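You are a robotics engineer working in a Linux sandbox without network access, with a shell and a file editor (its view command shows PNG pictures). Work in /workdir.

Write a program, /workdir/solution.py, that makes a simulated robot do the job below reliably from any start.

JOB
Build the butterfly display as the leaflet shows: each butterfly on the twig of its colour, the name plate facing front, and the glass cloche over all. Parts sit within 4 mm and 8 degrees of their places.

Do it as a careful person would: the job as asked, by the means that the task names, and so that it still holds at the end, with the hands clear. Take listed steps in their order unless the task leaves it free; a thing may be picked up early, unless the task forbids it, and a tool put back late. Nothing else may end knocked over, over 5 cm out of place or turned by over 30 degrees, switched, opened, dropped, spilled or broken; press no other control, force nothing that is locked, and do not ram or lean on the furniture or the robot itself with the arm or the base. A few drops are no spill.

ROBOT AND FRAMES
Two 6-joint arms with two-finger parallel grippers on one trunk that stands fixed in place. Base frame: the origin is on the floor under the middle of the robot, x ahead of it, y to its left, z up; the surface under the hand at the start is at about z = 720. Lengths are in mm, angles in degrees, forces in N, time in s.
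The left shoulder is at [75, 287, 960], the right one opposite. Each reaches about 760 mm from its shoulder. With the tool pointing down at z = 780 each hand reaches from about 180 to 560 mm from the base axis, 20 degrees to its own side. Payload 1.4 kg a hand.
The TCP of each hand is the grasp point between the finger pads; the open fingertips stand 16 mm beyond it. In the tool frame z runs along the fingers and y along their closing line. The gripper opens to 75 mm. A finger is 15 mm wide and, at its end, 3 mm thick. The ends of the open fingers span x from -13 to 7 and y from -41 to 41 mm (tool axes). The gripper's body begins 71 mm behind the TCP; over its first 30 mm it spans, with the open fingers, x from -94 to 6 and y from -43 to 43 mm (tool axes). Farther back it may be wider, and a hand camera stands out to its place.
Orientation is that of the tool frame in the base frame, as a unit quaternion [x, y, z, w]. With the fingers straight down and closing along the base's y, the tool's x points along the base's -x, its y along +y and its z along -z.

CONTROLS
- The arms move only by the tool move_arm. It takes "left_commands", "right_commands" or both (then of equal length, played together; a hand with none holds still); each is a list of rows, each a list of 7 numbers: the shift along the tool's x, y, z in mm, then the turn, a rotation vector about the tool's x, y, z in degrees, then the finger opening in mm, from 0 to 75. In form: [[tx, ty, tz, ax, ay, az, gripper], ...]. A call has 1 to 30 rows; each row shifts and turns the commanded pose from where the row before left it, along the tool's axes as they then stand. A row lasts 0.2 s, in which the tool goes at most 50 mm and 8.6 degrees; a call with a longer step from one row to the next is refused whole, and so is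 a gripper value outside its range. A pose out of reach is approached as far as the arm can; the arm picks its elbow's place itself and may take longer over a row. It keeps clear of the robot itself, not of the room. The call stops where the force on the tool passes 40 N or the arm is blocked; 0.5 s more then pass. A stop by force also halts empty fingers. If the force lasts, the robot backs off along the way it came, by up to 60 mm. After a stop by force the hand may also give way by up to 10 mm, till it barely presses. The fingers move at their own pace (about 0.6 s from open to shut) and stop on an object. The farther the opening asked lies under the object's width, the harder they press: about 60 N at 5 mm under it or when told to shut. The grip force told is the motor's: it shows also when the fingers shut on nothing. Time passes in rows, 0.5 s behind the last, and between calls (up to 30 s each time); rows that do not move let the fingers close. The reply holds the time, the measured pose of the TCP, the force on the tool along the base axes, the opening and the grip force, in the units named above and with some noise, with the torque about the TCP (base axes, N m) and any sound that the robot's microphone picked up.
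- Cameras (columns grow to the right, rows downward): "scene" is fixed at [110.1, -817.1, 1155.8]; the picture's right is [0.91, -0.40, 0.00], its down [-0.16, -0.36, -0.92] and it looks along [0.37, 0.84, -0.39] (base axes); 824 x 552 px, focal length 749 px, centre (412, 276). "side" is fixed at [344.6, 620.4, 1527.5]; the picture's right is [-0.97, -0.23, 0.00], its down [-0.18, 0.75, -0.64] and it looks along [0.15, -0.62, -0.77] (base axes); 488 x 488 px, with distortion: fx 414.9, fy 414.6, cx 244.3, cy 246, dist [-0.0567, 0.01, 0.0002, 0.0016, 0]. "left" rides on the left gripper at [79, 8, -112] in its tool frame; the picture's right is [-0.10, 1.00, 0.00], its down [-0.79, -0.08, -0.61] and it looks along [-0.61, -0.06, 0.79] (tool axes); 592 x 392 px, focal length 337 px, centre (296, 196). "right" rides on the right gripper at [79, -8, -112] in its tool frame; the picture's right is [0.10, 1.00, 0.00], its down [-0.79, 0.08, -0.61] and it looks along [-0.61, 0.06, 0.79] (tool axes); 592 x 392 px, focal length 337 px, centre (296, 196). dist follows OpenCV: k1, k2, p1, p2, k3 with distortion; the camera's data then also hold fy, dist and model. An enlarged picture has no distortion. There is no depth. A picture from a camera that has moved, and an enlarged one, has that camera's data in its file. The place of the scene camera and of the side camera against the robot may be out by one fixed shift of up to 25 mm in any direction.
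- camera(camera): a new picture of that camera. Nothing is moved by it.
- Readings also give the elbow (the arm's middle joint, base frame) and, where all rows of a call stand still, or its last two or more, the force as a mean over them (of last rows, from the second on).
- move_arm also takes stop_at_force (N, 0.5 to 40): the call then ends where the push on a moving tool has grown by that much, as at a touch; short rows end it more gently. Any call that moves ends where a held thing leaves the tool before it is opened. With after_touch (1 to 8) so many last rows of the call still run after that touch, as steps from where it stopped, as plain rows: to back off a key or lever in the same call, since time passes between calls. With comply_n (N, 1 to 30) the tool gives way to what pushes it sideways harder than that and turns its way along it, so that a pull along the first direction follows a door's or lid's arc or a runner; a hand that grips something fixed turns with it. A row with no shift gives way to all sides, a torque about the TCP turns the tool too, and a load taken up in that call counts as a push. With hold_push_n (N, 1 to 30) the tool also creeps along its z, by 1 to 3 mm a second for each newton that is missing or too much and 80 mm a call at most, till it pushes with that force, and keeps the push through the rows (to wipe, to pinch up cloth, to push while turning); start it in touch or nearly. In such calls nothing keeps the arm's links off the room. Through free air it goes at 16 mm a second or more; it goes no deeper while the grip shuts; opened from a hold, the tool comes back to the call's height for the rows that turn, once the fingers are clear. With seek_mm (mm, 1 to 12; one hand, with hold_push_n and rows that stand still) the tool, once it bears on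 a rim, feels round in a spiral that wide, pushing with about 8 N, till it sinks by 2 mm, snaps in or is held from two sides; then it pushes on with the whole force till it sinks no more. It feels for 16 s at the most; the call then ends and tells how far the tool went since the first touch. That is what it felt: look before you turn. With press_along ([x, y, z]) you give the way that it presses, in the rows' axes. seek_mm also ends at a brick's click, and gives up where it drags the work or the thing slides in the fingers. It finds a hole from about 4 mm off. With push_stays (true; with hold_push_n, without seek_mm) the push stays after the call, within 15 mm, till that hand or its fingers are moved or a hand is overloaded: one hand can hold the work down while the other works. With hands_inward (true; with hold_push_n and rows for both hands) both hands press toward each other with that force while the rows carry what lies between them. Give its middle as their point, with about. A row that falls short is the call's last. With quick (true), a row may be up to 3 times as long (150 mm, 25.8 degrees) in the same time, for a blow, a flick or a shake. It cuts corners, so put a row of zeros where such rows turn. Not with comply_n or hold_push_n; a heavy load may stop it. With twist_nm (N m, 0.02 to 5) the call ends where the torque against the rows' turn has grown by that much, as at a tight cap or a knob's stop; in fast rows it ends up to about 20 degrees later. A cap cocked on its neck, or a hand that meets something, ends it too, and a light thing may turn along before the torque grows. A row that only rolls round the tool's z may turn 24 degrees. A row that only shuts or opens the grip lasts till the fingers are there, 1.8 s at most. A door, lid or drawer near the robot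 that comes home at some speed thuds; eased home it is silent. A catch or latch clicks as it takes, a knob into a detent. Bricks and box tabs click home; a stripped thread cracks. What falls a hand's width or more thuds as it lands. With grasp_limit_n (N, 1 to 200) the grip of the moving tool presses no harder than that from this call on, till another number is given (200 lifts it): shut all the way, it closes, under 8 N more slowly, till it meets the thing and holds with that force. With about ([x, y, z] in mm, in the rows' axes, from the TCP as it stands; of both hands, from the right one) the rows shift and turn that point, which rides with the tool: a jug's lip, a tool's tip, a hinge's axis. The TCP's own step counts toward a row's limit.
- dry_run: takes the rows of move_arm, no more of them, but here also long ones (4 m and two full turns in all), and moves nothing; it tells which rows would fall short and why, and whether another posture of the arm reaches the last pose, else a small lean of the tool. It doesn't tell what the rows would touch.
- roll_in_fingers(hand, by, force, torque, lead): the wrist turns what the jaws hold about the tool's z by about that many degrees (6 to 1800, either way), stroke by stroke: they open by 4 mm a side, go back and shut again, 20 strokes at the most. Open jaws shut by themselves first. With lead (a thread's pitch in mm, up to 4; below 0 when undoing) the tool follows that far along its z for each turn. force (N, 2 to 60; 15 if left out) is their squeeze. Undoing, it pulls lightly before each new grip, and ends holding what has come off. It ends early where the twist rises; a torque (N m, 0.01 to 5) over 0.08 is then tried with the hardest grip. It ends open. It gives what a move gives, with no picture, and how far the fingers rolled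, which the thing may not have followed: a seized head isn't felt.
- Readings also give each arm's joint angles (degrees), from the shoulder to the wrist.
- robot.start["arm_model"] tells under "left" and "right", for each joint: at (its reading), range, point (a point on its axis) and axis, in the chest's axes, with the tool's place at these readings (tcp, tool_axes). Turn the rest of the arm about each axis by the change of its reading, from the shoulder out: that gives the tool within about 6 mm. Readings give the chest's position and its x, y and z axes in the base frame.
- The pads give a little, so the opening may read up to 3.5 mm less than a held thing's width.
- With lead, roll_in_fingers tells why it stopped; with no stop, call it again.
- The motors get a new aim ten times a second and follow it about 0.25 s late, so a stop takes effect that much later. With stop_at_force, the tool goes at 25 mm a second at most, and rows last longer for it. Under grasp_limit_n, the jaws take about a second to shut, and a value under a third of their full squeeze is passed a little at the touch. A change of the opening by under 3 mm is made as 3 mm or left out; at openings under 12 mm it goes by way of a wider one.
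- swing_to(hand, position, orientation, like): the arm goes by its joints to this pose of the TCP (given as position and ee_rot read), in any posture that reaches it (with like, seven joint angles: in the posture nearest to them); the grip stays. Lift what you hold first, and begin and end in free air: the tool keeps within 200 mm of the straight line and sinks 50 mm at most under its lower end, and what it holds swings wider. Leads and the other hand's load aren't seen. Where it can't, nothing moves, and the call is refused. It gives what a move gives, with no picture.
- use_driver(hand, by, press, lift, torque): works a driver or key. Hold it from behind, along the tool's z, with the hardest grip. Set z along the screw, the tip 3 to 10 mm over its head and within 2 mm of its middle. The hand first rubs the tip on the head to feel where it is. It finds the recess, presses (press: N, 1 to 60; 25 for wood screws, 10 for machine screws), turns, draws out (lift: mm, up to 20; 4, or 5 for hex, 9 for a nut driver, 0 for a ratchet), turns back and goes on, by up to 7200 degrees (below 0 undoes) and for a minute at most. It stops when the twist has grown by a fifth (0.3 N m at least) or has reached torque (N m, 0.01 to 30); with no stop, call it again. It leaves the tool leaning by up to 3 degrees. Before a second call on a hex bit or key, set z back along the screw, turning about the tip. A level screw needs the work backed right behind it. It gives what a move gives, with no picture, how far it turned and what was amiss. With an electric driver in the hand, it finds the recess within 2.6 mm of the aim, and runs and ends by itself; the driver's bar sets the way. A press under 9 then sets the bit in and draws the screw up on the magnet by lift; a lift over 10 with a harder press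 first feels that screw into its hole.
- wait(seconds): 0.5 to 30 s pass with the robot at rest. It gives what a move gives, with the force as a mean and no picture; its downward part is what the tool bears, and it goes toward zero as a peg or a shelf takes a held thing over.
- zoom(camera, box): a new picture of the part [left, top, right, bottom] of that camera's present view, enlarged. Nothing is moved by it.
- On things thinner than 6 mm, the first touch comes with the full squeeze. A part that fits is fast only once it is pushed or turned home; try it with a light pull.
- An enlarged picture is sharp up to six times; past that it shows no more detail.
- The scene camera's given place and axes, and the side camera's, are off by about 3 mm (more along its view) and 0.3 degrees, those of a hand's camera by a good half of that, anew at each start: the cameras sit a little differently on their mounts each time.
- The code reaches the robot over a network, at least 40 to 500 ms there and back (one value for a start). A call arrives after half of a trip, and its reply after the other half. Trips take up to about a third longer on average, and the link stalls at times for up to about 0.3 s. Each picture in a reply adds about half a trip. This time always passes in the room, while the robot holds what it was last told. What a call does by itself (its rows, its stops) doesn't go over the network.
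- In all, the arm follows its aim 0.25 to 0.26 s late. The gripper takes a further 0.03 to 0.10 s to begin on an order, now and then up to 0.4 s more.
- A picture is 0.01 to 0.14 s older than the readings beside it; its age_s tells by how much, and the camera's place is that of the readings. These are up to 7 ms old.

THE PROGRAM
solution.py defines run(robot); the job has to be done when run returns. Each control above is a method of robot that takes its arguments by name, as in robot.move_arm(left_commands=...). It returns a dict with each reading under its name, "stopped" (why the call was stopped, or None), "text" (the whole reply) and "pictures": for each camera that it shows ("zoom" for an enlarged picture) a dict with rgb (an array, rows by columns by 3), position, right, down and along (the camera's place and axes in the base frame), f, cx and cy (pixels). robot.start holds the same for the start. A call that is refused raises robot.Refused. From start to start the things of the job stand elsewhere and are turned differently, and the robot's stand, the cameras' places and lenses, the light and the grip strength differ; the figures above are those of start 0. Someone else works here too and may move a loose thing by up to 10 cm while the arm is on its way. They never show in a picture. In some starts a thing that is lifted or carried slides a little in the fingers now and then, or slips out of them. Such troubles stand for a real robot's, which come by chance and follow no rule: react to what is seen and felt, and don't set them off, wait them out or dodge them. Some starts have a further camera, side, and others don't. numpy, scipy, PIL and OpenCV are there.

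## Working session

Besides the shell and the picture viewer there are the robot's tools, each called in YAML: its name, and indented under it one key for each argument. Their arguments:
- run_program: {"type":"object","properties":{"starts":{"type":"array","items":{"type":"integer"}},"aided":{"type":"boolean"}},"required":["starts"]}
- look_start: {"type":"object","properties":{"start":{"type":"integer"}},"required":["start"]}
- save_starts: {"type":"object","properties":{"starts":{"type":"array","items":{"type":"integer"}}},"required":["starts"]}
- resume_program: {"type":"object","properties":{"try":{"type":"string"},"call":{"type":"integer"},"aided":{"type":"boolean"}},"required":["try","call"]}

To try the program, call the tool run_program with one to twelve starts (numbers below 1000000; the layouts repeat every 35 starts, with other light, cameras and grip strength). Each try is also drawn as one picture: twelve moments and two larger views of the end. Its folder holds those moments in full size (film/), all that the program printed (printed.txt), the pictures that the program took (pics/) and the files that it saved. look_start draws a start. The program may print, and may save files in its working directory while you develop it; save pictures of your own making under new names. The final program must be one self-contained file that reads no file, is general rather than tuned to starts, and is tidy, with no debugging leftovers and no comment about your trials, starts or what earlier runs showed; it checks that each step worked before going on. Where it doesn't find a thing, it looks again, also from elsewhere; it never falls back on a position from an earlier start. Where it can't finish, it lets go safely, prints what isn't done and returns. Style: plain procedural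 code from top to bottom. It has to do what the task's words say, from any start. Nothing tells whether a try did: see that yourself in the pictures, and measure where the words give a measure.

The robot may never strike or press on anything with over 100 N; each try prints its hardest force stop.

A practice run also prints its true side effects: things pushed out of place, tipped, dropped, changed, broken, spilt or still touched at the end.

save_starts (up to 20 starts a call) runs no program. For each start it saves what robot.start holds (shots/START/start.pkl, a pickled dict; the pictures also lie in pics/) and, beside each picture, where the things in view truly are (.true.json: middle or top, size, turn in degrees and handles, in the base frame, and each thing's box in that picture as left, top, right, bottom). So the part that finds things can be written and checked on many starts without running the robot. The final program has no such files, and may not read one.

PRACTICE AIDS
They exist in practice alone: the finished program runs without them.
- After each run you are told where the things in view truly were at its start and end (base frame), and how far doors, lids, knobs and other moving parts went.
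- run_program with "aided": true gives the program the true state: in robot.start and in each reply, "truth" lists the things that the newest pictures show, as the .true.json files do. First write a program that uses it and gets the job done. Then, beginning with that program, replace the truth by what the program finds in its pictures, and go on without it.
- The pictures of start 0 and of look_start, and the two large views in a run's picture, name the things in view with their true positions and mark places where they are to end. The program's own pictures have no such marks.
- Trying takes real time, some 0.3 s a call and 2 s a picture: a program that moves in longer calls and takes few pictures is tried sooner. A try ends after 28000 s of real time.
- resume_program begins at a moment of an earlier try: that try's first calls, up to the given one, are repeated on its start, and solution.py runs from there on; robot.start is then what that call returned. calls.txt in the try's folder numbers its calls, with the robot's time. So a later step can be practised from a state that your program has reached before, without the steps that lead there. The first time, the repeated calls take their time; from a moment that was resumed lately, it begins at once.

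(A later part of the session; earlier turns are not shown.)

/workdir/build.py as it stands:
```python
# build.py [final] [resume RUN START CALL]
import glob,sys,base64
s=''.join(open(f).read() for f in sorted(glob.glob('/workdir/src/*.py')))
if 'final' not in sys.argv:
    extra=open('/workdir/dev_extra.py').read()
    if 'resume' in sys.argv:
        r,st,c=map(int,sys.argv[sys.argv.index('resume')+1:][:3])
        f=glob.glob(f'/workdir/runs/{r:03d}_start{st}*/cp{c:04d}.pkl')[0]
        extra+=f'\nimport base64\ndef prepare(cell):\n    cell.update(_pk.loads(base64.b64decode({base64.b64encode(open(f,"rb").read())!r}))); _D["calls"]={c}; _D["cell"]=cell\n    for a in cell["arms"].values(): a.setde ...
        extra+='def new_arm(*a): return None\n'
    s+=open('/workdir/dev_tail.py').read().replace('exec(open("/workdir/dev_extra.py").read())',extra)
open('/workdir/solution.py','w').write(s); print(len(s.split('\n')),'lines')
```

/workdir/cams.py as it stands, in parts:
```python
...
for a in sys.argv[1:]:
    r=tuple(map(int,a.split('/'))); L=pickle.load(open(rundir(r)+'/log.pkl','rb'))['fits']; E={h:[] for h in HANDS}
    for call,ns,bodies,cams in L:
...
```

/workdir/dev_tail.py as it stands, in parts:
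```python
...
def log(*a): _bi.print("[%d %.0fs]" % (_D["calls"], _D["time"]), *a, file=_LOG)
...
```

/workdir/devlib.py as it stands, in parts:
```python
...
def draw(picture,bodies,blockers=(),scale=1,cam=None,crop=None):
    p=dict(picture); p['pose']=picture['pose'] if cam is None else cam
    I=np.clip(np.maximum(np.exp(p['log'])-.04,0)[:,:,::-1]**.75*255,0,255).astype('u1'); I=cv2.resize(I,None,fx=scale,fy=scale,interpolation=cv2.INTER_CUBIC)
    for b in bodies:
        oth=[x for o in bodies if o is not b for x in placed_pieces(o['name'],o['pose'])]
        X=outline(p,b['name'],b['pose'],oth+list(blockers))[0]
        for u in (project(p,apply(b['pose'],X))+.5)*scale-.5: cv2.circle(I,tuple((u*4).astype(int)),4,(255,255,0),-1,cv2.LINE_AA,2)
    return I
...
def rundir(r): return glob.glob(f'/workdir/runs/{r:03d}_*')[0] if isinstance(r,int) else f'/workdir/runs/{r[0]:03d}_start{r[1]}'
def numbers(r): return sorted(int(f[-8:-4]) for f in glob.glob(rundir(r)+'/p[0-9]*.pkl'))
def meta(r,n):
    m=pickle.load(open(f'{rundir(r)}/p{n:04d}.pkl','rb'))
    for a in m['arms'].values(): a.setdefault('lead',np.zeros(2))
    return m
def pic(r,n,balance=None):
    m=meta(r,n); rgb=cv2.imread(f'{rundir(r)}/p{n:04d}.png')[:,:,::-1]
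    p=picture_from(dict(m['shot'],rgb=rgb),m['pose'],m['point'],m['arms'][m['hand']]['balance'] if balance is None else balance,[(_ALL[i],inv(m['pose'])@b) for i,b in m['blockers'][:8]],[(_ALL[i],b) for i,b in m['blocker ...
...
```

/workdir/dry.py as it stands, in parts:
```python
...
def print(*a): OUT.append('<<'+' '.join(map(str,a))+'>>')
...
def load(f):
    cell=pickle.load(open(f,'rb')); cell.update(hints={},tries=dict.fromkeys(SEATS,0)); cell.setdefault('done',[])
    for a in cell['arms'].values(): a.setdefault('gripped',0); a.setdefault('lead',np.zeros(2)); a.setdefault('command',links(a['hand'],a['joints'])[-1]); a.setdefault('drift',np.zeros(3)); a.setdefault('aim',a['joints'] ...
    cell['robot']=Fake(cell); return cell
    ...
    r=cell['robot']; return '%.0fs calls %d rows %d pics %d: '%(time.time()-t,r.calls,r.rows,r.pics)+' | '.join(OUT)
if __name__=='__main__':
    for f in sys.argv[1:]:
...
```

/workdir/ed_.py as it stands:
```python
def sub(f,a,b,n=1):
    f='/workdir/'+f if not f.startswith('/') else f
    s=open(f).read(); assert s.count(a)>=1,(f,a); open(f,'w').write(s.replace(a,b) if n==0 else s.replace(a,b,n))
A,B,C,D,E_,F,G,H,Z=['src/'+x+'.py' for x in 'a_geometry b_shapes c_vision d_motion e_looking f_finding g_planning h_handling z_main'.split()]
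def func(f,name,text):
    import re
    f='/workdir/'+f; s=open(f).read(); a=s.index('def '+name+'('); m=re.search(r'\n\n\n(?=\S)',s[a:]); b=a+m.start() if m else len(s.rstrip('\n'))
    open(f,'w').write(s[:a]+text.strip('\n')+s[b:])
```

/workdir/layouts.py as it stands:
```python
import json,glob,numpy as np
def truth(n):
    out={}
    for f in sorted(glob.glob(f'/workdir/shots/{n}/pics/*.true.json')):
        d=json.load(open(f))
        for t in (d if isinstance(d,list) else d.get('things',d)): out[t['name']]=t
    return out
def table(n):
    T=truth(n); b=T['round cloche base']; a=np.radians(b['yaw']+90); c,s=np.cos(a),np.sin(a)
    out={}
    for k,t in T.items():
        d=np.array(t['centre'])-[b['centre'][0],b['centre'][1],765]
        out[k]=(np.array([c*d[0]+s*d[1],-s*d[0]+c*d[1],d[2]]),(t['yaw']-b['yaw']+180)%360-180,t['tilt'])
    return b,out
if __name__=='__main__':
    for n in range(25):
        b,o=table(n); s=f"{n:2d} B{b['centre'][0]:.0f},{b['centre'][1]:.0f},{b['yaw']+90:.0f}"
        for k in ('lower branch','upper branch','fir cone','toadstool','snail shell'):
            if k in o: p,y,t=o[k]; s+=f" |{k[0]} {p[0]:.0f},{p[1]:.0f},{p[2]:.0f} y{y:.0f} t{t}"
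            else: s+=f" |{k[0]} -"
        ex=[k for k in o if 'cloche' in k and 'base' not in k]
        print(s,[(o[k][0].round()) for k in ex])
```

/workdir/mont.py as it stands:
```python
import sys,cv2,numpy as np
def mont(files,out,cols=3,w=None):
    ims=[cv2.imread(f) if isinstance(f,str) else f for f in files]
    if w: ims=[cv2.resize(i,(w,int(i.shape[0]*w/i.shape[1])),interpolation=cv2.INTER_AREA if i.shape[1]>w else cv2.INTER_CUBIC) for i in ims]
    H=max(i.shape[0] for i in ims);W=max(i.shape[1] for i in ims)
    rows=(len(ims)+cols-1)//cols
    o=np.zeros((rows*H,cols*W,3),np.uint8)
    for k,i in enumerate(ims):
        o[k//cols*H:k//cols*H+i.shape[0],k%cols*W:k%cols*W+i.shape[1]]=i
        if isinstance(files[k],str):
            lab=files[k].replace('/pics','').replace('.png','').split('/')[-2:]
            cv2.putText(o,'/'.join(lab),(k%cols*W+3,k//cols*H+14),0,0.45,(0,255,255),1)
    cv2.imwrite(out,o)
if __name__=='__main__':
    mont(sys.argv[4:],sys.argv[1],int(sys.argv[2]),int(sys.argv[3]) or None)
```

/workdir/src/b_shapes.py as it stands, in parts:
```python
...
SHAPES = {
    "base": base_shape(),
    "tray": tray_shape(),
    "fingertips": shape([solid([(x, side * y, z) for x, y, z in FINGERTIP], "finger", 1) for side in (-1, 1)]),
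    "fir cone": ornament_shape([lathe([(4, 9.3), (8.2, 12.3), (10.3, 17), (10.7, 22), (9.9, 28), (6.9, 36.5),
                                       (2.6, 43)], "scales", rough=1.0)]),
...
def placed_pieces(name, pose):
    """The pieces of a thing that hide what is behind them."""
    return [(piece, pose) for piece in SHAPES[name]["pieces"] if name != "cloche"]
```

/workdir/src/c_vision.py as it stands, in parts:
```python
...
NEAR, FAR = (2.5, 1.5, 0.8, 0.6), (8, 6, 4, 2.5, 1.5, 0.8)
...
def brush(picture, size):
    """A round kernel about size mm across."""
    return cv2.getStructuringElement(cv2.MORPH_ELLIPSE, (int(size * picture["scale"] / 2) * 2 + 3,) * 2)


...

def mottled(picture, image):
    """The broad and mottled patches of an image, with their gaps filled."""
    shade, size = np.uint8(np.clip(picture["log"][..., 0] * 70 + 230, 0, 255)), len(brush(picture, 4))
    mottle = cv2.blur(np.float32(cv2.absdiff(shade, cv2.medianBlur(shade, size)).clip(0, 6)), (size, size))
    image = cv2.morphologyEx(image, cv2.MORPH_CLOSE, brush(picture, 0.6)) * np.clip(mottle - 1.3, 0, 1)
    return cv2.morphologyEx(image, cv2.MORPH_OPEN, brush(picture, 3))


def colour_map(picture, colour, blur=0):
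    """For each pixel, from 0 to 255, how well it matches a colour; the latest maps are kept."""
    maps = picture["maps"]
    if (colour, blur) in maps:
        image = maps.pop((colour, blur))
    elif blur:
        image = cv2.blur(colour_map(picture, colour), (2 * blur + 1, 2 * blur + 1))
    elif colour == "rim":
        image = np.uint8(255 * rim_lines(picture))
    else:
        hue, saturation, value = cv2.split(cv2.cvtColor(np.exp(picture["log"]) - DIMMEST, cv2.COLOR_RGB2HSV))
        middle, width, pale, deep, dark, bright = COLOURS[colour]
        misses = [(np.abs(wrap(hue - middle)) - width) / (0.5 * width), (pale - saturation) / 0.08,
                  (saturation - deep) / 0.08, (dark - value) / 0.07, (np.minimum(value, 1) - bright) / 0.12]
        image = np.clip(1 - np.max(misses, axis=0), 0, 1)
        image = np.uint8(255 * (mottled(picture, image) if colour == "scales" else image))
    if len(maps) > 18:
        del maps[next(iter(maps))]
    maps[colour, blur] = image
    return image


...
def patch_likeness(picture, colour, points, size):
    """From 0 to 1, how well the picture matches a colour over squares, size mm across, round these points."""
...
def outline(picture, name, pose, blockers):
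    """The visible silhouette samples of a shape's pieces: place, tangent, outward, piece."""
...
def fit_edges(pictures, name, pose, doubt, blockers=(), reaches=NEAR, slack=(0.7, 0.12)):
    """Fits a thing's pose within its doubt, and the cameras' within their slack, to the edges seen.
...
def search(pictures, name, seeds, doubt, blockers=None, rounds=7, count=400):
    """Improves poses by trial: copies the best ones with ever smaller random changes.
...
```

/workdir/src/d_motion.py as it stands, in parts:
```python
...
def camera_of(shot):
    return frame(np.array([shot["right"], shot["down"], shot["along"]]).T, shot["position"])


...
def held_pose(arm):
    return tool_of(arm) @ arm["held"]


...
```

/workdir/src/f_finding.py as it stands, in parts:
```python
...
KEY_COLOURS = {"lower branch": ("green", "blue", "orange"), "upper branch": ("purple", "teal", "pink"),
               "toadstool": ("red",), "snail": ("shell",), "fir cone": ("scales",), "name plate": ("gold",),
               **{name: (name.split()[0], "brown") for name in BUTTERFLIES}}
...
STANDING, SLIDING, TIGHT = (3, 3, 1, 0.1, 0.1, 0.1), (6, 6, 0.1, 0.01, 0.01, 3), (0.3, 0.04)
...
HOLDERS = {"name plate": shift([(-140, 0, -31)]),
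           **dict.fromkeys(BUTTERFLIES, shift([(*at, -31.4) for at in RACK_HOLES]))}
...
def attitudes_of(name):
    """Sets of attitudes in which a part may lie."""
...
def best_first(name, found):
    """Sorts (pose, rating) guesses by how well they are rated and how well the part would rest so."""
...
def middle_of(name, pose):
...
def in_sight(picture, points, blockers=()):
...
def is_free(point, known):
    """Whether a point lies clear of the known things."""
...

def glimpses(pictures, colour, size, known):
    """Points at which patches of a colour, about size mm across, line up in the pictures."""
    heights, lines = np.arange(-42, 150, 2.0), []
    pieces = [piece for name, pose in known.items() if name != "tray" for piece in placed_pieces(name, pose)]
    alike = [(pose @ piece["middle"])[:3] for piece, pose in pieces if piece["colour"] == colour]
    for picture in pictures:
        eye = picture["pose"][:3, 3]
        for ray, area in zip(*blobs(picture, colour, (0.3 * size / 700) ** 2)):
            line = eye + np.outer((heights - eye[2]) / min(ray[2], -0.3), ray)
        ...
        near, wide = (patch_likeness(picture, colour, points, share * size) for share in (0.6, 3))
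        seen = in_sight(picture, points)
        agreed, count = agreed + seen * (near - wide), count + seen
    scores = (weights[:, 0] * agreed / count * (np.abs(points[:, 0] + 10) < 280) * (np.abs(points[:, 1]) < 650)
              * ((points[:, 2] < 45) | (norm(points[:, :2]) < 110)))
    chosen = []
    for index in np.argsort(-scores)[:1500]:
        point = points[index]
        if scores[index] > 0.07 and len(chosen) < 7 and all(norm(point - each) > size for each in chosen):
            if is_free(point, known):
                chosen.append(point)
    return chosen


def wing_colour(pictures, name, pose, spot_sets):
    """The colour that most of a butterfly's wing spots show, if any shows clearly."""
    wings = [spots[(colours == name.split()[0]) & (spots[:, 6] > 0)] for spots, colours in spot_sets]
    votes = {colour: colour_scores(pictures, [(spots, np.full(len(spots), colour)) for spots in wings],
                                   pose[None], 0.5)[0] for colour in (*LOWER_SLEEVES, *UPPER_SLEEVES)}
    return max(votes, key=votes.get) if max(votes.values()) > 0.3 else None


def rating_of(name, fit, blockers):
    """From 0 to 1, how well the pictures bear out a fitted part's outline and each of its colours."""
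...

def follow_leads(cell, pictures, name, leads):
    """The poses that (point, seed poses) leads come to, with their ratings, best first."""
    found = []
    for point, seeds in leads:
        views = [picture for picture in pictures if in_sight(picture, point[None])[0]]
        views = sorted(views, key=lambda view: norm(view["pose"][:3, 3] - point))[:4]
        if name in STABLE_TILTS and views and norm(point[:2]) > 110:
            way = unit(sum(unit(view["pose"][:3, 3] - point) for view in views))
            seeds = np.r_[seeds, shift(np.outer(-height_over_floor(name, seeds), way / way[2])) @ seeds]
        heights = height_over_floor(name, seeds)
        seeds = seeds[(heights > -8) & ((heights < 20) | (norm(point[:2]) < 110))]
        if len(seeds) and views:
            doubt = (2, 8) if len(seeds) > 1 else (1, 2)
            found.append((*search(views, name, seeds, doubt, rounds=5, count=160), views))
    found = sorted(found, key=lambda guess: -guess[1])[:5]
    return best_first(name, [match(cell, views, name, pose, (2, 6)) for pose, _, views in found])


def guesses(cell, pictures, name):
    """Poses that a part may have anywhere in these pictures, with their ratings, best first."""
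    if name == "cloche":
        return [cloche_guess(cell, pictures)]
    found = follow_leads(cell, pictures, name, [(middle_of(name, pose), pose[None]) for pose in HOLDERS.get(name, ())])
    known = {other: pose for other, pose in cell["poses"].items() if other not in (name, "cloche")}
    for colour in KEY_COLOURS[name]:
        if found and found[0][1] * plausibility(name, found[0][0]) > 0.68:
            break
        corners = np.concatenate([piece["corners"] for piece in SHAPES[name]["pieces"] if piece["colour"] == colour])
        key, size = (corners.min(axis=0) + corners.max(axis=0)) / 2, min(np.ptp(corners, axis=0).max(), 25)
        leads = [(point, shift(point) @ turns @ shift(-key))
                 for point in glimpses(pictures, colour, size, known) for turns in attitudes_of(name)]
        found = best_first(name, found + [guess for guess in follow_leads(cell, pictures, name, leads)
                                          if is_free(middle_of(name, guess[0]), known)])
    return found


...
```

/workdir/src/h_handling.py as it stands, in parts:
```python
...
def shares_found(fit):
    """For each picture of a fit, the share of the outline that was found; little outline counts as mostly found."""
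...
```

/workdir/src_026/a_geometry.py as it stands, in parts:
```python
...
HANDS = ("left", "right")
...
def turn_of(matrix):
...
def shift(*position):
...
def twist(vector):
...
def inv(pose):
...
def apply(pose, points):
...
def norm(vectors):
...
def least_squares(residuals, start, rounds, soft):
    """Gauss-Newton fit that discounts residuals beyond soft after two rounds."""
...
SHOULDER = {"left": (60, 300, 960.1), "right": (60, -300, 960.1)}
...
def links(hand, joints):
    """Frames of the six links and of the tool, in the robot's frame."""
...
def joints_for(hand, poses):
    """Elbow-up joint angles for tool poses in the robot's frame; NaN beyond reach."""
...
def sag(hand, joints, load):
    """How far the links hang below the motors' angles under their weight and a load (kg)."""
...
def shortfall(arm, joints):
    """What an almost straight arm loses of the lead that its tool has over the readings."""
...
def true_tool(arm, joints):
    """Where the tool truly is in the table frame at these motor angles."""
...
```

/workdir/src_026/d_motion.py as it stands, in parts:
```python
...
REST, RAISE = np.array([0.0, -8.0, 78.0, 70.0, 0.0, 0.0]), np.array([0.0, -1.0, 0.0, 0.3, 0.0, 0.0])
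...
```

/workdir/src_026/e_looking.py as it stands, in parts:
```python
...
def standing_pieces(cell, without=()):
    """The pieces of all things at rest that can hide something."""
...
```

```bash
cd /workdir && export OMP_NUM_THREADS=1; cat > gather2.py <<'E'
# camera poses measured against the base alone, for all pictures that show enough of it
exec(open('/workdir/devlib.py').read())
for a in sys.argv[1:]:
    r=tuple(map(int,a.split('/'))); ns=numbers(r); out=[]; L=open(rundir(r)+'/log.txt').read().split('\n'); ends=[int(l[1:].split()[0]) for l in L if 'calibrate' in l]
    first=int(sorted(glob.glob(rundir(r)+'/cp*.pkl'))[0][-8:-4]); arms=meta(r,[n for n in ns if n<=first][-1])['arms']; tried=[]
    for n in ns[2:]:
        m=meta(r,n)
        if 'base' not in m['poses'] or norm(m['poses']['base'][:3,3])>.5 or m['arms'][m['hand']]['load']: continue
        arm=dict(arms[m['hand']],play=m['arms'][m['hand']]['play'],load=0); j=joints_for(arm['hand'],camera_of(m['shot'])@inv(arm['lens']))
        if any(h==m['hand'] and np.abs(q-j).max()<3 for h,q in tried): continue
        tried.append((m['hand'],j)); p=pic(r,n,arm['balance']); p['pose']=true_tool(arm,j)@arm['camera']
        bl=standing_pieces(m,['base'])+[x for e in m['arms'].values() if e['holds'] for x in placed_pieces(e['holds'],held_pose(e))]
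        if len(outline(p,'base',np.eye(4),bl)[0])<110: continue
        f=max((fit_edges([p],'base',s,(8,1),bl,re,slack=(.4,.04)) for s,re in ((np.eye(4),NEAR+(.6,.6)),(np.eye(4),FAR+(.6,.6)))),key=lambda f:f['support'])
        if f['support']<.6: continue
        pose=f['pose']; W=np.linalg.cholesky(inv(inv(f['information'])[:6,:6])).T; mid=SHAPES['base']['middle']
        out.append(dict(n=n,hand=m['hand'],j=j,play=arm['play'],seen=inv(p['pose'])@pose,W=W,mid=mid,cal=n<=ends[-1],err=mid-apply(pose,mid),s=f['support']))
    pickle.dump((arms,out),open('v/h%d_%d.pkl'%r,'wb')); print(a,len(out),flush=True)
E
(python3 gather2.py 26/14 26/22 26/24 26/37 26/50 > v/d1.txt 2>&1 &) ; python3 gather2.py 26/53 25/11 25/21 25/4 21/0 21/13 > v/d2.txt 2>&1; sleep 20; cat v/d1.txt v/d2.txt
```

```text
26/14 42
26/22 40
26/24 71
26/37 53
26/50 42
26/53 50
25/11 45
25/21 44
25/4 50
21/0 50
21/13 49
```

```bash
cd /workdir && export OMP_NUM_THREADS=1; cat > km.py <<'E'
exec(open('/workdir/devlib.py').read())
def toolA(arm,j): return true_tool(arm,j)
def toolB(arm,j):
    h=arm['hand']; lead=np.r_[arm['lead'],0]-shortfall(arm,j); m=joints_for(h,shift(lead)@links(h,j)[-1]); m=np.where(np.isnan(m),j,m)
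    b=m+arm['offsets']+sag(h,m,0)*arm.get('flex',1)+arm.get('gain',0)*(m-REST)/100; b[...,0]+=arm['play']; return arm['mount']@shift(-np.r_[arm['lead'],0])@links(h,b)[-1]
def toolC(arm,j):
    h=arm['hand']; b=j+arm['offsets']+sag(h,j,0)*arm.get('flex',1)+arm.get('gain',0)*(j-REST)/100; b[...,0]+=arm['play']; return arm['mount']@shift(-shortfall(arm,j))@links(h,b)[-1]
def fit(arm,D,tool,flex=1e-3,gain=1e-3):
    sh=shift(SHOULDER[arm['hand']]); mid=SHAPES['base']['middle']; J,P,S,W=[np.array([d[k] for d in D]) for k in('j','play','seen','W')]; tips=SHAPES['fingertips']['middle']; ts=apply(inv(arm['camera']),tips)
    doubts=np.r_[np.repeat([25,2,1.5,2.5,1.5,.2],3),4,4,[flex]*6,[gain]*6]
    def tuned(v): return dict(arm,mount=arm['mount']@sh@twist(v[:6])@inv(sh),offsets=v[6:12],camera=arm['lens']@twist(v[12:18]),lead=v[18:20]+v[9:11]*(4.2,-1.5),flex=1+v[20:26],gain=v[26:32],load=0)
    def res(v):
        a=dict(tuned(v),play=P); B=tool(a,J)@a['camera']@S; e=np.c_[B[:,:3,:3]@mid+B[:,:3,3]-mid,turn_of(B)]
        return np.r_[(W@e[...,None]).ravel(),v/doubts,(apply(inv(a['camera']),tips)-ts)/[.3,.3,.7]]
    v0=np.zeros(32); v0[6:12]=arm['offsets']; v=least_squares(res,v0,6,2.5); r=res(v); return tuned(v),np.sum(6.25*np.log1p((r/2.5)**2))
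def err(a,D,tool): return np.array([norm(apply(tool(dict(a,play=d['play']),d['j'])@a['camera']@d['seen'],d['mid'])-d['mid']) for d in D])
if __name__=='__main__':
  for f in sorted(glob.glob('v/h2*.pkl')):
    arms,DD=pickle.load(open(f,'rb'))
    for h in HANDS:
        D=[d for d in DD if d['hand']==h]; out=[]
        for tool,k in ((toolA,{}),(toolB,{}),(toolB,dict(flex=.5)),(toolB,dict(gain=1))):
            a,c=fit(arms[h],D,tool,**k); b,_=fit(arms[h],[d for d in D if d['cal']],tool,**k); e=err(b,[d for d in D if not d['cal']],tool)
            out.append('%4.0f %.1f/%.1f'%(c,np.median(e),e.max()))
        print(f[3:-4].ljust(6),h[0],len(D),arms[h]['offsets'][3:].round(),' | '.join(out),flush=True)
E
python3 km.py
```

```text
21_0   l 23 [ 1. -2. -0.]   92 0.9/5.5 |   93 0.9/5.4 |   93 1.0/5.3 |   89 0.9/5.5
21_0   r 27 [-1.  1.  0.]  110 1.0/5.4 |  111 1.0/5.4 |  108 1.0/5.4 |  105 1.1/5.1
21_13  l 23 [ 2.  2. -2.]  146 4.9/9.2 |  139 4.7/8.7 |  133 3.8/7.9 |  130 3.8/5.6
21_13  r 26 [-4. -0. -0.]  112 0.8/2.2 |  116 1.0/2.6 |  115 1.1/2.5 |  110 1.2/3.2
25_11  l 23 [-5. -2.  2.]  168 1.7/6.8 |  154 1.8/6.1 |  148 1.8/5.6 |  140 1.8/6.4
25_11  r 22 [ 4. -1.  0.]  186 1.3/2.5 |  193 1.0/2.7 |  192 1.0/2.5 |  183 1.2/2.4
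25_21  l 22 [-3. -1.  1.]   70 1.0/2.1 |   66 1.0/2.1 |   63 0.9/2.3 |   62 1.1/2.4
25_21  r 22 [1. 3. 3.]   98 1.4/2.1 |   95 1.4/2.1 |   93 1.5/2.2 |   87 1.5/2.4
25_4   l 25 [-0. -2.  4.]  116 0.6/25.9 |  116 0.6/25.9 |  115 0.6/25.8 |  112 0.7/25.8
25_4   r 25 [ 3. -1.  1.]  127 1.2/2.3 |  145 1.3/2.9 |  134 1.2/2.6 |  129 1.3/2.2
26_14  l 19 [-1.  0. -1.]   87 1.3/9.2 |   87 1.3/9.2 |   86 1.2/9.0 |   82 2.6/8.8
26_14  r 23 [ 1.  3. -0.]   64 0.7/1.2 |   65 0.6/1.2 |   56 0.7/1.2 |   55 0.7/1.1
26_22  l 20 [-1.  1.  2.]   60 1.1/2.9 |   60 1.1/3.1 |   57 1.2/3.2 |   53 1.3/2.5
26_22  r 20 [-0.  0. -3.]   49 0.5/3.6 |   49 0.5/3.6 |   46 0.5/3.6 |   46 0.6/3.3
26_24  l 27 [2. 0. 3.]   62 0.6/2.9 |   64 0.7/3.0 |   63 0.7/3.3 |   62 0.5/3.9
26_24  r 44 [ 3. -1.  1.]  273 1.3/7.4 |  305 1.5/7.4 |  284 1.4/7.8 |  276 1.4/8.3
26_37  l 26 [ 2. -0. -1.]   95 0.9/5.0 |   95 1.0/5.0 |   91 1.2/5.1 |   88 1.2/3.8
26_37  r 27 [0. 0. 2.]  112 1.4/4.5 |  112 1.4/4.6 |  112 1.4/4.8 |  109 1.6/5.6
26_50  l 17 [ 1. -1.  1.]   58 3.0/3.7 |   58 3.0/3.7 |   53 3.4/4.1 |   50 3.4/4.9
26_50  r 25 [-2. -2. -4.]   98 0.9/3.4 |   95 1.0/3.6 |   93 0.9/3.0 |   93 1.0/3.6
26_53  l 28 [ 0.  3. -3.]   93 1.3/3.3 |   93 1.3/3.3 |   91 1.3/3.5 |   88 1.9/6.3
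26_53  r 22 [4. 1. 3.]  206 2.2/4.2 |  211 2.2/4.1 |  194 2.3/4.1 |  173 2.2/4.4
```

```bash
cd /workdir && export OMP_NUM_THREADS=1; cat > t2.py <<'E'
__name__='x'; exec(open('/workdir/km.py').read())
for f,h in (('26_53','right'),('25_11','right'),('26_24','right')):
    arms,DD=pickle.load(open('v/h%s.pkl'%f,'rb')); D=[d for d in DD if d['hand']==h]; a,c=fit(arms[h],D,toolA); print(f,a['offsets'],a['lead'])
    for d in D:
        B=toolA(dict(a,play=d['play']),d['j'])@a['camera']@d['seen']; e=np.r_[apply(B,d['mid'])-d['mid'],turn_of(B)]; x=norm(d['W']@e)
        if x>3 or f=='26_53': print(d['n'],d['j'].round().astype(int),e.round(1),'%.1f s%.2f'%(x,d['s']))
E
python3 t2.py
```

```text
26_53 [0.84 0.28 0.1  4.1  1.06 3.01] [20.62 -6.69]
7 [ 13  21  84  53  17 -36] [-0.1  0.5 -0.7  0.2 -0.3  0.2] 3.0 s0.91
9 [ 50  31  68  66 -28  67] [-0.6 -0.3 -0.2  0.  -0.2 -0.1] 2.7 s0.95
11 [ 41  -6 125  22 -17  20] [ 0.3  0.1  0.7 -0.  -0.  -0. ] 1.6 s0.96
13 [ 17  -7 127  20  12 -19] [-0.  -0.2  0.6  0.   0.   0.1] 1.5 s0.95
15 [ -4  48  49  78  37 -92] [ 0.4 -1.5  0.6  0.1 -0.2 -0.2] 4.0 s0.84
17 [ 24  58  40  65   9 -39] [ 4.2 -2.6  0.3  0.2 -0.6 -0.4] 12.1 s0.96
19 [32 27 65 68 -6 15] [ 0.1 -0.  -0.1  0.  -0.2  0. ] 1.8 s0.96
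21 [28 19 99 30 -2  0] [ 0.2  0.5 -0.2  0.1 -0.1  0.1] 1.3 s0.96
23 [ 47  25  96  32 -32  48] [ 0.1  0.2 -0.2 -0.   0.1 -0.1] 1.1 s0.97
25 [ 38  42  42  82 -12  44] [ 1.   1.4  1.8  0.2 -0.4 -0.1] 6.4 s0.96
65 [ 39   0 119  35 -11  21] [ 1.8 -0.3 -1.5 -0.  -0.2  0.1] 3.2 s0.84
67 [ 51  27  83  63 -25  82] [-0.1 -0.1 -0.9 -0.1 -0.2  0.1] 2.7 s0.89
69 [ 33  21 101  40 -32  61] [ 0.6 -0.9 -1.1 -0.4 -0.1 -0.2] 2.6 s0.95
71 [  7  -1 129  13   3  -8] [ 0.7  1.6 -0.9  0.2 -0.   0.7] 3.1 s0.81
102 [  5  11 139 -18  34 -33] [-1.   1.4  0.2 -0.   0.1  0.1] 4.0 s0.92
149 [-17   7 129  24  51 -73] [ 0.4  1.5 -0.5  0.1  0.   0.1] 1.4 s0.89
197 [ 31  12 142 -31   5  -7] [ 1.8  1.8 -0.7  0.   0.2  0.1] 5.0 s0.91
222 [ 36  19 128  -5   0  -4] [ 2.1  3.1 -2.7  0.2  1.1  0.6] 4.3 s0.63
274 [ 19  22  92  32  16 -29] [-0.1 -0.2  0.5  0.3 -0.1  0.2] 1.9 s0.80
342 [-17  33  92  51  53 -93] [-0.2 -1.5 -0.6 -0.   0.1  0.2] 2.7 s0.62
1111 [ 43 -12 110  48 -17  23] [-0.2 -0.4  0.3 -0.1  0.2 -0.2] 2.1 s0.81
1130 [ 43 -12 118  39 -17  22] [ 0.3 -0.4  0.4 -0.1  0.3 -0.2] 3.4 s0.66
25_11 [-0.48  0.3   0.55  4.46 -1.38  0.51] [17.51  8.68]
7 [ 26  19  77  68   6 -21] [ 1.  -0.1 -1.2  0.3 -0.3  0.1] 3.2 s0.91
13 [ 42  49  45  82 -14  91] [-2.6 -0.5 -0.  -0.1 -0.2  0. ] 6.6 s0.96
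23 [23 58 43 78  9 72] [ 1.3  1.8  2.   0.2 -0.2  0.6] 8.0 s0.96
25 [ 30  50  39  82   4 -53] [-0.3  0.6  1.7  0.2 -0.9  0.5] 7.5 s0.71
65 [ 54 -11 129  39 -15  40] [ 2.3  0.7 -0.4 -0.1 -0.4  0.1] 3.7 s0.85
67 [ 61  28  83  73 -21 111] [-0.8 -1.5 -1.1 -0.2 -0.3 -0.2] 4.8 s0.92
26_24 [ 0.25  0.13  0.62  3.31 -0.86  1.13] [17.26  0.92]
9 [ 56  26  74  77 -28  91] [-0.5  0.8 -0.8 -0.  -0.1 -0.2] 3.2 s0.97
21 [19 58 43 81  7 54] [ 1.  -0.3  2.3  0.1 -0.2 -0. ] 5.9 s0.97
67 [ 57  18  98  68 -22 105] [-0.8 -0.9 -1.  -0.1 -0.1 -0.1] 3.4 s0.90
87 [  -5   47   46   83   -7 -101] [-0.1  2.5 -0.4 -0.2 -0.1  0.1] 3.4 s0.84
105 [ -40    2  116   68   22 -114] [ 0.4  4.2 -1.3  0.4  0.2  0.7] 3.1 s0.81
141 [ 10  34  70  67  13 -62] [ 0.7  0.4 -0.2  0.5 -0.4 -0.2] 3.7 s0.83
143 [ 38  17  92  75  -3 -34] [-0.  -1.9 -0.2 -0.1 -0.3 -0.1] 4.3 s0.93
147 [  16    9  103   68   15 -105] [-0.6  1.2  0.2  0.4 -0.5  0.1] 3.7 s0.81
216 [ 35  22 148 -49 -29  19] [ 0.6 -0.9 -0.4 -0.1  0.2 -0.2] 4.3 s0.93
223 [ 36  29 152 -65 -32  18] [ 0.3  0.2  0.2 -0.   0.4  0.5] 6.2 s0.75
232 [ 36  30 150 -61 -33  21] [-0.5  0.7 -0.1 -0.2 -0.1 -0.1] 3.2 s0.63
255 [  9  30 145 -50  41 -28] [ 4.1  6.5 -0.2 -0.1  0.3 -0.2] 9.1 s0.64
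261 [  2  21 150 -43  46 -34] [-1.5  0.1 -0.2 -0.   0.   0. ] 3.3 s0.84
```

```bash
cd /workdir && export OMP_NUM_THREADS=1; cp src/c_vision.py v/c_before.py; cat > e.py <<'E'
from ed_ import *
sub(C,'''    """The broad and mottled patches of an image, with their gaps filled."""
''','''    """The broad and mottled patches of an image, with their gaps and their deep shadows filled."""
''')
sub(C,'''    image = cv2.morphologyEx(image, cv2.MORPH_CLOSE, brush(picture, 0.6)) * np.clip(mottle - 1.3, 0, 1)
''','''    warmth = cv2.blur(picture["log"][..., 0] - picture["log"][..., 2], brush(picture, 1.5).shape)
    shadows = np.clip((90 - np.float32(shade)) / 20, 0, 1) * np.clip(warmth / 0.06 - 1, 0, 1)
    image = cv2.morphologyEx(np.maximum(image, shadows), cv2.MORPH_CLOSE, brush(picture, 0.6))
    image *= np.clip(mottle - 1.3, 0, 1)
''')
E
python3 e.py; cat > cone.py <<'E'
exec(open('/workdir/devlib.py').read())
NEWM=mottled; s=open('v/c_before.py').read(); a=s.index('def mottled'); exec(s[a:s.index('def colour_map')]); OLDM=mottled; R=[]; ims=[]
for r in [(26,37),(26,24),(26,50),(26,14),(26,22),(26,53),(25,11),(25,21),(25,4),(25,14),(25,22)]:
    L=pickle.load(open(rundir(r)+'/log.pkl','rb'))['fits']
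    for call,ns,bodies,cams in L:
        if bodies[0]['name']!='fir cone' or len(ns)>3: continue
        M=meta(r,ns[-1]); bl=standing_pieces(M,['fir cone']); out=[]
        for mottled in (OLDM,NEWM):
            P=[dict(pic(r,n),pose=c) for n,c in zip(ns,cams)]; f=fit_edges(P,'fir cone',bodies[0]['pose'],(2,4),bl,slack=TIGHT); out+=[f['support'],rating_of('fir cone',f,bl)]
        R.append([*r,call,any(a['holds'] for a in M['arms'].values()),*out])
        if .15<out[2]<.55: k=shares_found(f).argmin(); p=f['pictures'][k]; I=np.vstack([draw(p,[dict(name='fir cone',pose=f['pose'])],bl),cv2.cvtColor(colour_map(p,'scales'),cv2.COLOR_GRAY2BGR)])[:,100:490].copy(); cv2.putText(I,'%s %d %.2f'%(r,p['n'],out[2]),(4,20),0,.7,(0,255,255),2); ims.append(cv2.resize(I,None,fx=.5,fy=.5,interpolation=cv2.INTER_AREA))
R=np.array(R); print(np.percentile(R[R[:,3]>0,4:],[0,5,25,50],axis=0)); print(R[np.argsort(R[:,6]-R[:,4])[[0,1,2,3,-4,-3,-2,-1]]]); print(len(ims))
ims=(ims+[ims[0]*0]*18)[:18]; cv2.imwrite('v/a.png',np.vstack([np.hstack(ims[:9]),np.hstack(ims[9:])]))
E
python3 cone.py
```

```text
[[0.29 0.24 0.54 0.53]
 [0.41 0.37 0.64 0.58]
 [0.69 0.68 0.7  0.72]
 [0.76 0.76 0.77 0.79]]
[[ 26.    50.   186.     1.     0.84   0.88   0.64   0.68]
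 [ 26.    50.   183.     1.     0.82   0.87   0.72   0.79]
 [ 25.    11.    98.     1.     0.76   0.75   0.67   0.71]
 [ 26.    22.    89.     0.     0.85   0.81   0.76   0.78]
 [ 26.    24.   228.     1.     0.43   0.38   0.69   0.58]
 [ 26.    24.   236.     1.     0.29   0.24   0.55   0.59]
 [ 26.    53.    90.     0.     0.54   0.47   0.83   0.73]
 [ 26.    24.   224.     1.     0.35   0.34   0.68   0.61]]
2
```

View /workdir/v/a.png

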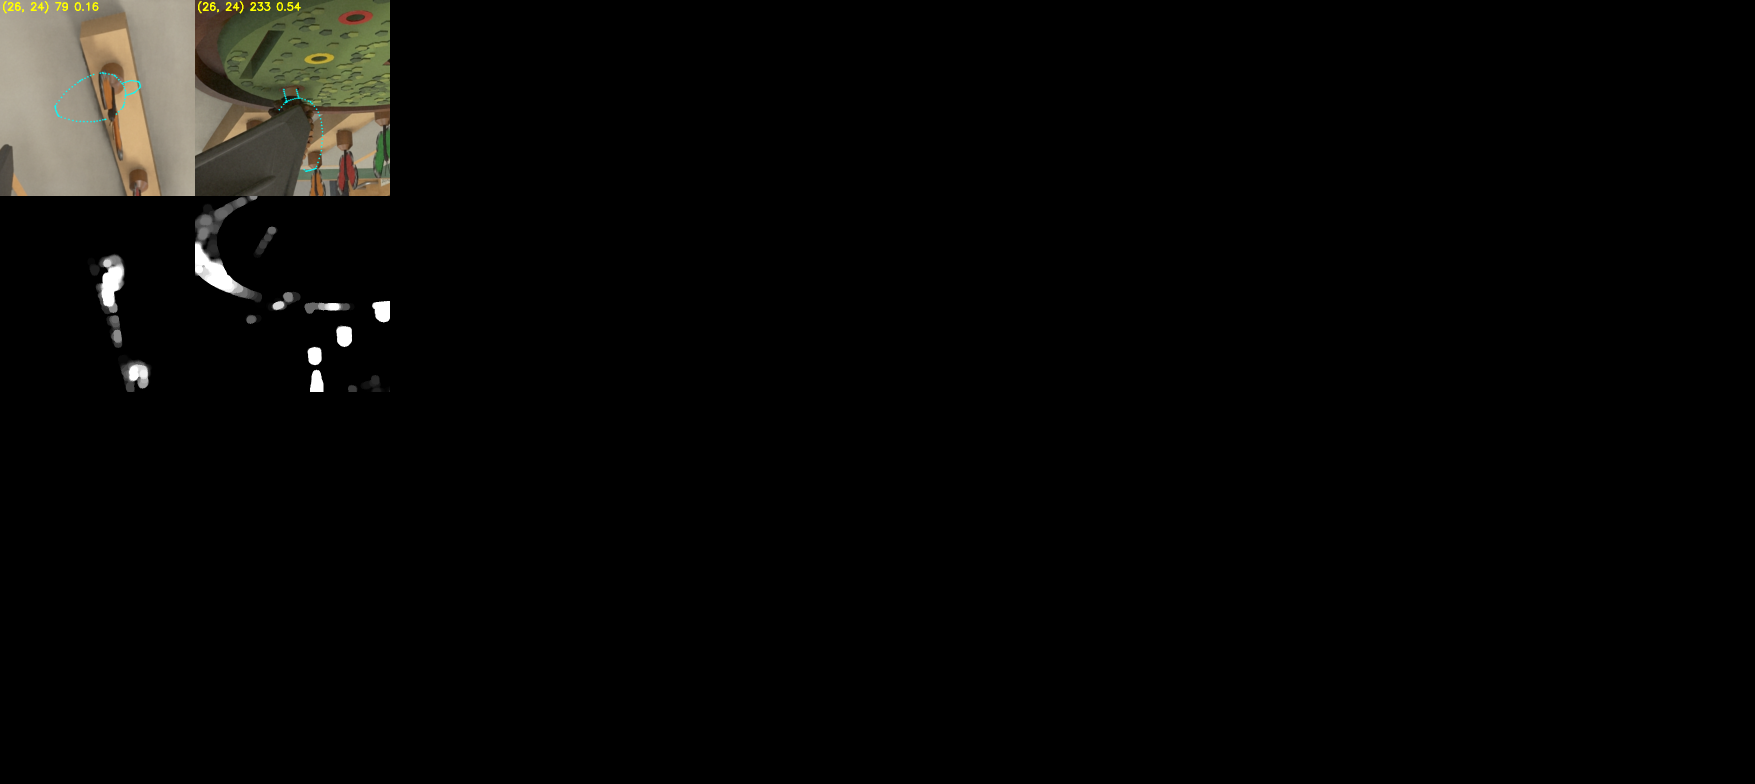

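```bash
cd /workdir && export OMP_NUM_THREADS=1; (python3 stock.py 26/24 26/53 25/22 21/18 > v/d1.txt 2>&1 &) ; python3 dry.py 26/14 25/21 > v/d2.txt 2>&1; sleep 30; cat v/d1.txt v/d2.txt; python3 build.py; cp -r src src_027; df -h . | tail -1
```

```text
26/24 lowe r0.78 d2 dt0 w0.27 | uppe r0.88 d2 dt0 w0.20 | toad r0.82 d2 dt1 w0.39 | snai r0.79 d1 dt4 w0.00 | fir  NONE 19s
26/53 lowe r0.84 d1 dt0 w0.24 | uppe r0.86 d3 dt0 w0.19 | toad r0.76 d4 dt0 w0.38 | snai r0.81 d3 dt3 w0.00 | fir  r0.79 d3 dt14 w0.00 21s
25/22 lowe r0.81 d1 dt0 w0.31 | uppe r0.74 d5 dt0 w0.22 | toad r0.72 d4 dt5 w0.26 | snai r0.84 d3 dt2 w0.00 | fir  r0.82 d3 dt13 w0.00 26s
s/026_start14/cp0080.pkl 22s calls 380 rows 2637 pics 262: fir  2r y70 p10 | snai -7l y80 p20 | toad -2l y160 p-40 | name -6l y-90 p20 | lowe 2r y-50 p0 | blue -1r y90 p0 | whit -2r y-79 p0 | gree -1r y90 p0 | oran -1r y90 p0 | uppe -1l y0 p45 | pink -2r y90 p10 | yell -2r y79 p0 | purp -4r y-79 p-5 | teal -2r y-79 p0 | red  -2r y-90 p-15 | cloc -2l y-60 p65
s/025_start21/cp0075.pkl 23s calls 382 rows 2648 pics 262: fir  -0l y-20 p30 | snai -6l y-10 p60 | toad -1l y100 p50 | name -2r y90 p0 | lowe -1r y-40 p50 | blue -8r y90 p25 | whit -8r y-90 p-20 | gree -4r y-90 p-15 | oran -2r y90 p10 | uppe 0r y45 p30 | pink -13r y90 p30 | yell -7r y-79 p-5 | purp -7r y-90 p-20 | teal -2r y-90 p-15 | red  -4r y-90 p-15 | cloc -2l y-40 p65
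2389 lines
/dev/vda        252G  6.7G   75G   9% /
```

```bash
cd /workdir && export OMP_NUM_THREADS=1; cat > t3.py <<'E'
exec(open('/workdir/devlib.py').read())
s=open('src/f_finding.py').read(); a=s.index('def glimpses'); exec(s[a:s.index('def wing_colour')].replace("chosen.append(point)","chosen.append(point); print(point.round(),scores[index].round(2),weights[index],count[index])").replace("< 7 and all","< 12 and all"))
r=(26,24); cell=pickle.load(open(rundir(r)+'/cp0075.pkl','rb')); P=[pic(r,n) for n in numbers(r) if 48<n<=75]
known={o:p for o,p in cell['poses'].items() if o not in ('fir cone','cloche')}
glimpses(P,'scales',25,known)
pt=np.array([[191,232,-35.]])
for p in P:
    if in_sight(p,pt)[0]: print(p['n'],[patch_likeness(p,'scales',pt,s) for s in (15,75)])
E
python3 t3.py
```

```text
[193. 231. -34.] 0.46 [1.] 5.0
[  47. -288.   10.] 0.31 [0.6] 7.0
[  65. -219.  -22.] 0.28 [0.6] 7.0
[  69. -299.   -4.] 0.27 [0.6] 7.0
[171. 229. -18.] 0.24 [1.] 5.0
[ -29. -254.   -8.] 0.23 [0.6] 7.0
[  43. -214.   -6.] 0.23 [0.6] 7.0
[  -9. -264.  -26.] 0.23 [0.6] 7.0
[ -10. -343.  -24.] 0.22 [0.6] 5.0
[-102. -225.   -8.] 0.22 [0.6] 6.0
[ -28. -331.   -6.] 0.22 [0.6] 5.0
[  31. -260.   20.] 0.21 [0.6] 5.0
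49 [array([0.94]), array([0.08])]
51 [array([0.93]), array([0.07])]
59 [array([0.5]), array([0.03])]
63 [array([0.]), array([0.])]
```

```bash
cd /workdir && export OMP_NUM_THREADS=1; cat > e.py <<'E'
from ed_ import *
sub(F,'''def follow_leads(cell, pictures, name, leads):
    """The poses that (point, seed poses) leads come to, with their ratings, best first."""
    found = []
    for point, seeds in leads:
''','''def follow_leads(cell, pictures, name, leads, known):
    """The poses clear of known things that (point, seed poses, weight) leads come to, with ratings, best first."""
    found = []
    for point, seeds, weight in leads:
''')
sub(F,'''            found.append((*search(views, name, seeds, doubt, rounds=5, count=160), views))
''','''            pose, score = search(views, name, seeds, doubt, rounds=5, count=160)
            if is_free(middle_of(name, pose), known):
                found.append((pose, score * weight, views))
''')
sub(F,'''    found = follow_leads(cell, pictures, name, [(middle_of(name, pose), pose[None]) for pose in HOLDERS.get(name, ())])
''','''    leads = [(middle_of(name, pose), pose[None], 1) for pose in HOLDERS.get(name, ())]
    found = follow_leads(cell, pictures, name, leads, {})
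''')
sub(F,'''        leads = [(point, shift(point) @ turns @ shift(-key))
                 for point in glimpses(pictures, colour, size, known) for turns in attitudes_of(name)]
        found = best_first(name, found + [guess for guess in follow_leads(cell, pictures, name, leads)
                                          if is_free(middle_of(name, guess[0]), known)])
''','''        leads = [(point, shift(point) @ turns @ shift(-key), 0.95 ** rank)
                 for rank, point in enumerate(glimpses(pictures, colour, size, known)) for turns in attitudes_of(name)]
        found = best_first(name, found + follow_leads(cell, pictures, name, leads, known))
''')
E
python3 e.py; (python3 stock.py 26/24 26/53 25/22 21/18 26/24 > v/d1.txt 2>&1 &) ; python3 stock.py 25/4 26/50 25/11 26/14 26/24 > v/d2.txt 2>&1; sleep 10; cat v/d1.txt v/d2.txt; python3 build.py; cp src/* src_027/
```

```text
26/24 lowe r0.78 d2 dt0 w0.26 | uppe r0.87 d2 dt-0 w0.21 | toad r0.82 d2 dt1 w0.00 | snai r0.82 d1 dt3 w0.00 | fir  r0.51 d3 dt3 w0.35 19s
26/53 lowe r0.84 d1 dt0 w0.20 | uppe r0.86 d2 dt0 w0.20 | toad r0.77 d3 dt0 w0.37 | snai r0.81 d4 dt3 w0.00 | fir  r0.79 d2 dt14 w0.00 19s
25/22 lowe r0.80 d1 dt0 w0.34 | uppe r0.74 d4 dt0 w0.22 | toad r0.76 d5 dt3 w0.26 | snai r0.77 d1 dt-10 w0.00 | fir  r0.80 d3 dt16 w0.00 23s
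21/18 lowe r0.85 d1 dt0 w0.26 | uppe r0.86 d2 dt0 w0.00 | toad r0.81 d3 dt0 w0.08 | snai r0.80 d5 dt7 w0.00 | fir  r0.81 d2 dt13 w0.00 18s
26/24 lowe r0.78 d2 dt0 w0.27 | uppe r0.88 d2 dt-0 w0.20 | toad r0.81 d2 dt1 w0.00 | snai r0.83 d1 dt2 w0.00 | fir  r0.52 d3 dt20 w0.23 20s
25/4 lowe r0.85 d1 dt0 w0.00 | uppe r0.89 d1 dt0 w0.11 | toad r0.79 d3 dt1 w0.00 | snai r0.72 d3 dt17 w0.00 | fir  r0.94 d1 dt1 w0.00 19s
26/50 lowe r0.76 d4 dt-1 w0.23 | uppe r0.79 d2 dt1 w0.19 | toad r0.62 d2 dt11 w0.00 | snai r0.80 d2 dt4 w0.00 | fir  r0.89 d2 dt6 w0.00 18s
25/11 lowe r0.79 d1 dt1 w0.35 | uppe r0.81 d5 dt0 w0.00 | toad r0.78 d6 dt-1 w0.25 | snai r0.81 d6 dt2 w0.00 | fir  r0.92 d5 dt1 w0.00 17s
26/14 lowe r0.80 d1 dt1 w0.24 | uppe r0.78 d2 dt0 w0.16 | toad r0.81 d4 dt2 w0.06 | snai r0.80 d1 dt2 w0.00 | fir  r0.90 d1 dt1 w0.59 17s
26/24 lowe r0.82 d2 dt0 w0.27 | uppe r0.88 d2 dt-0 w0.22 | toad r0.82 d2 dt1 w0.00 | snai r0.82 d2 dt4 w0.00 | fir  r0.51 d4 dt20 w0.28 23s
2391 lines
```

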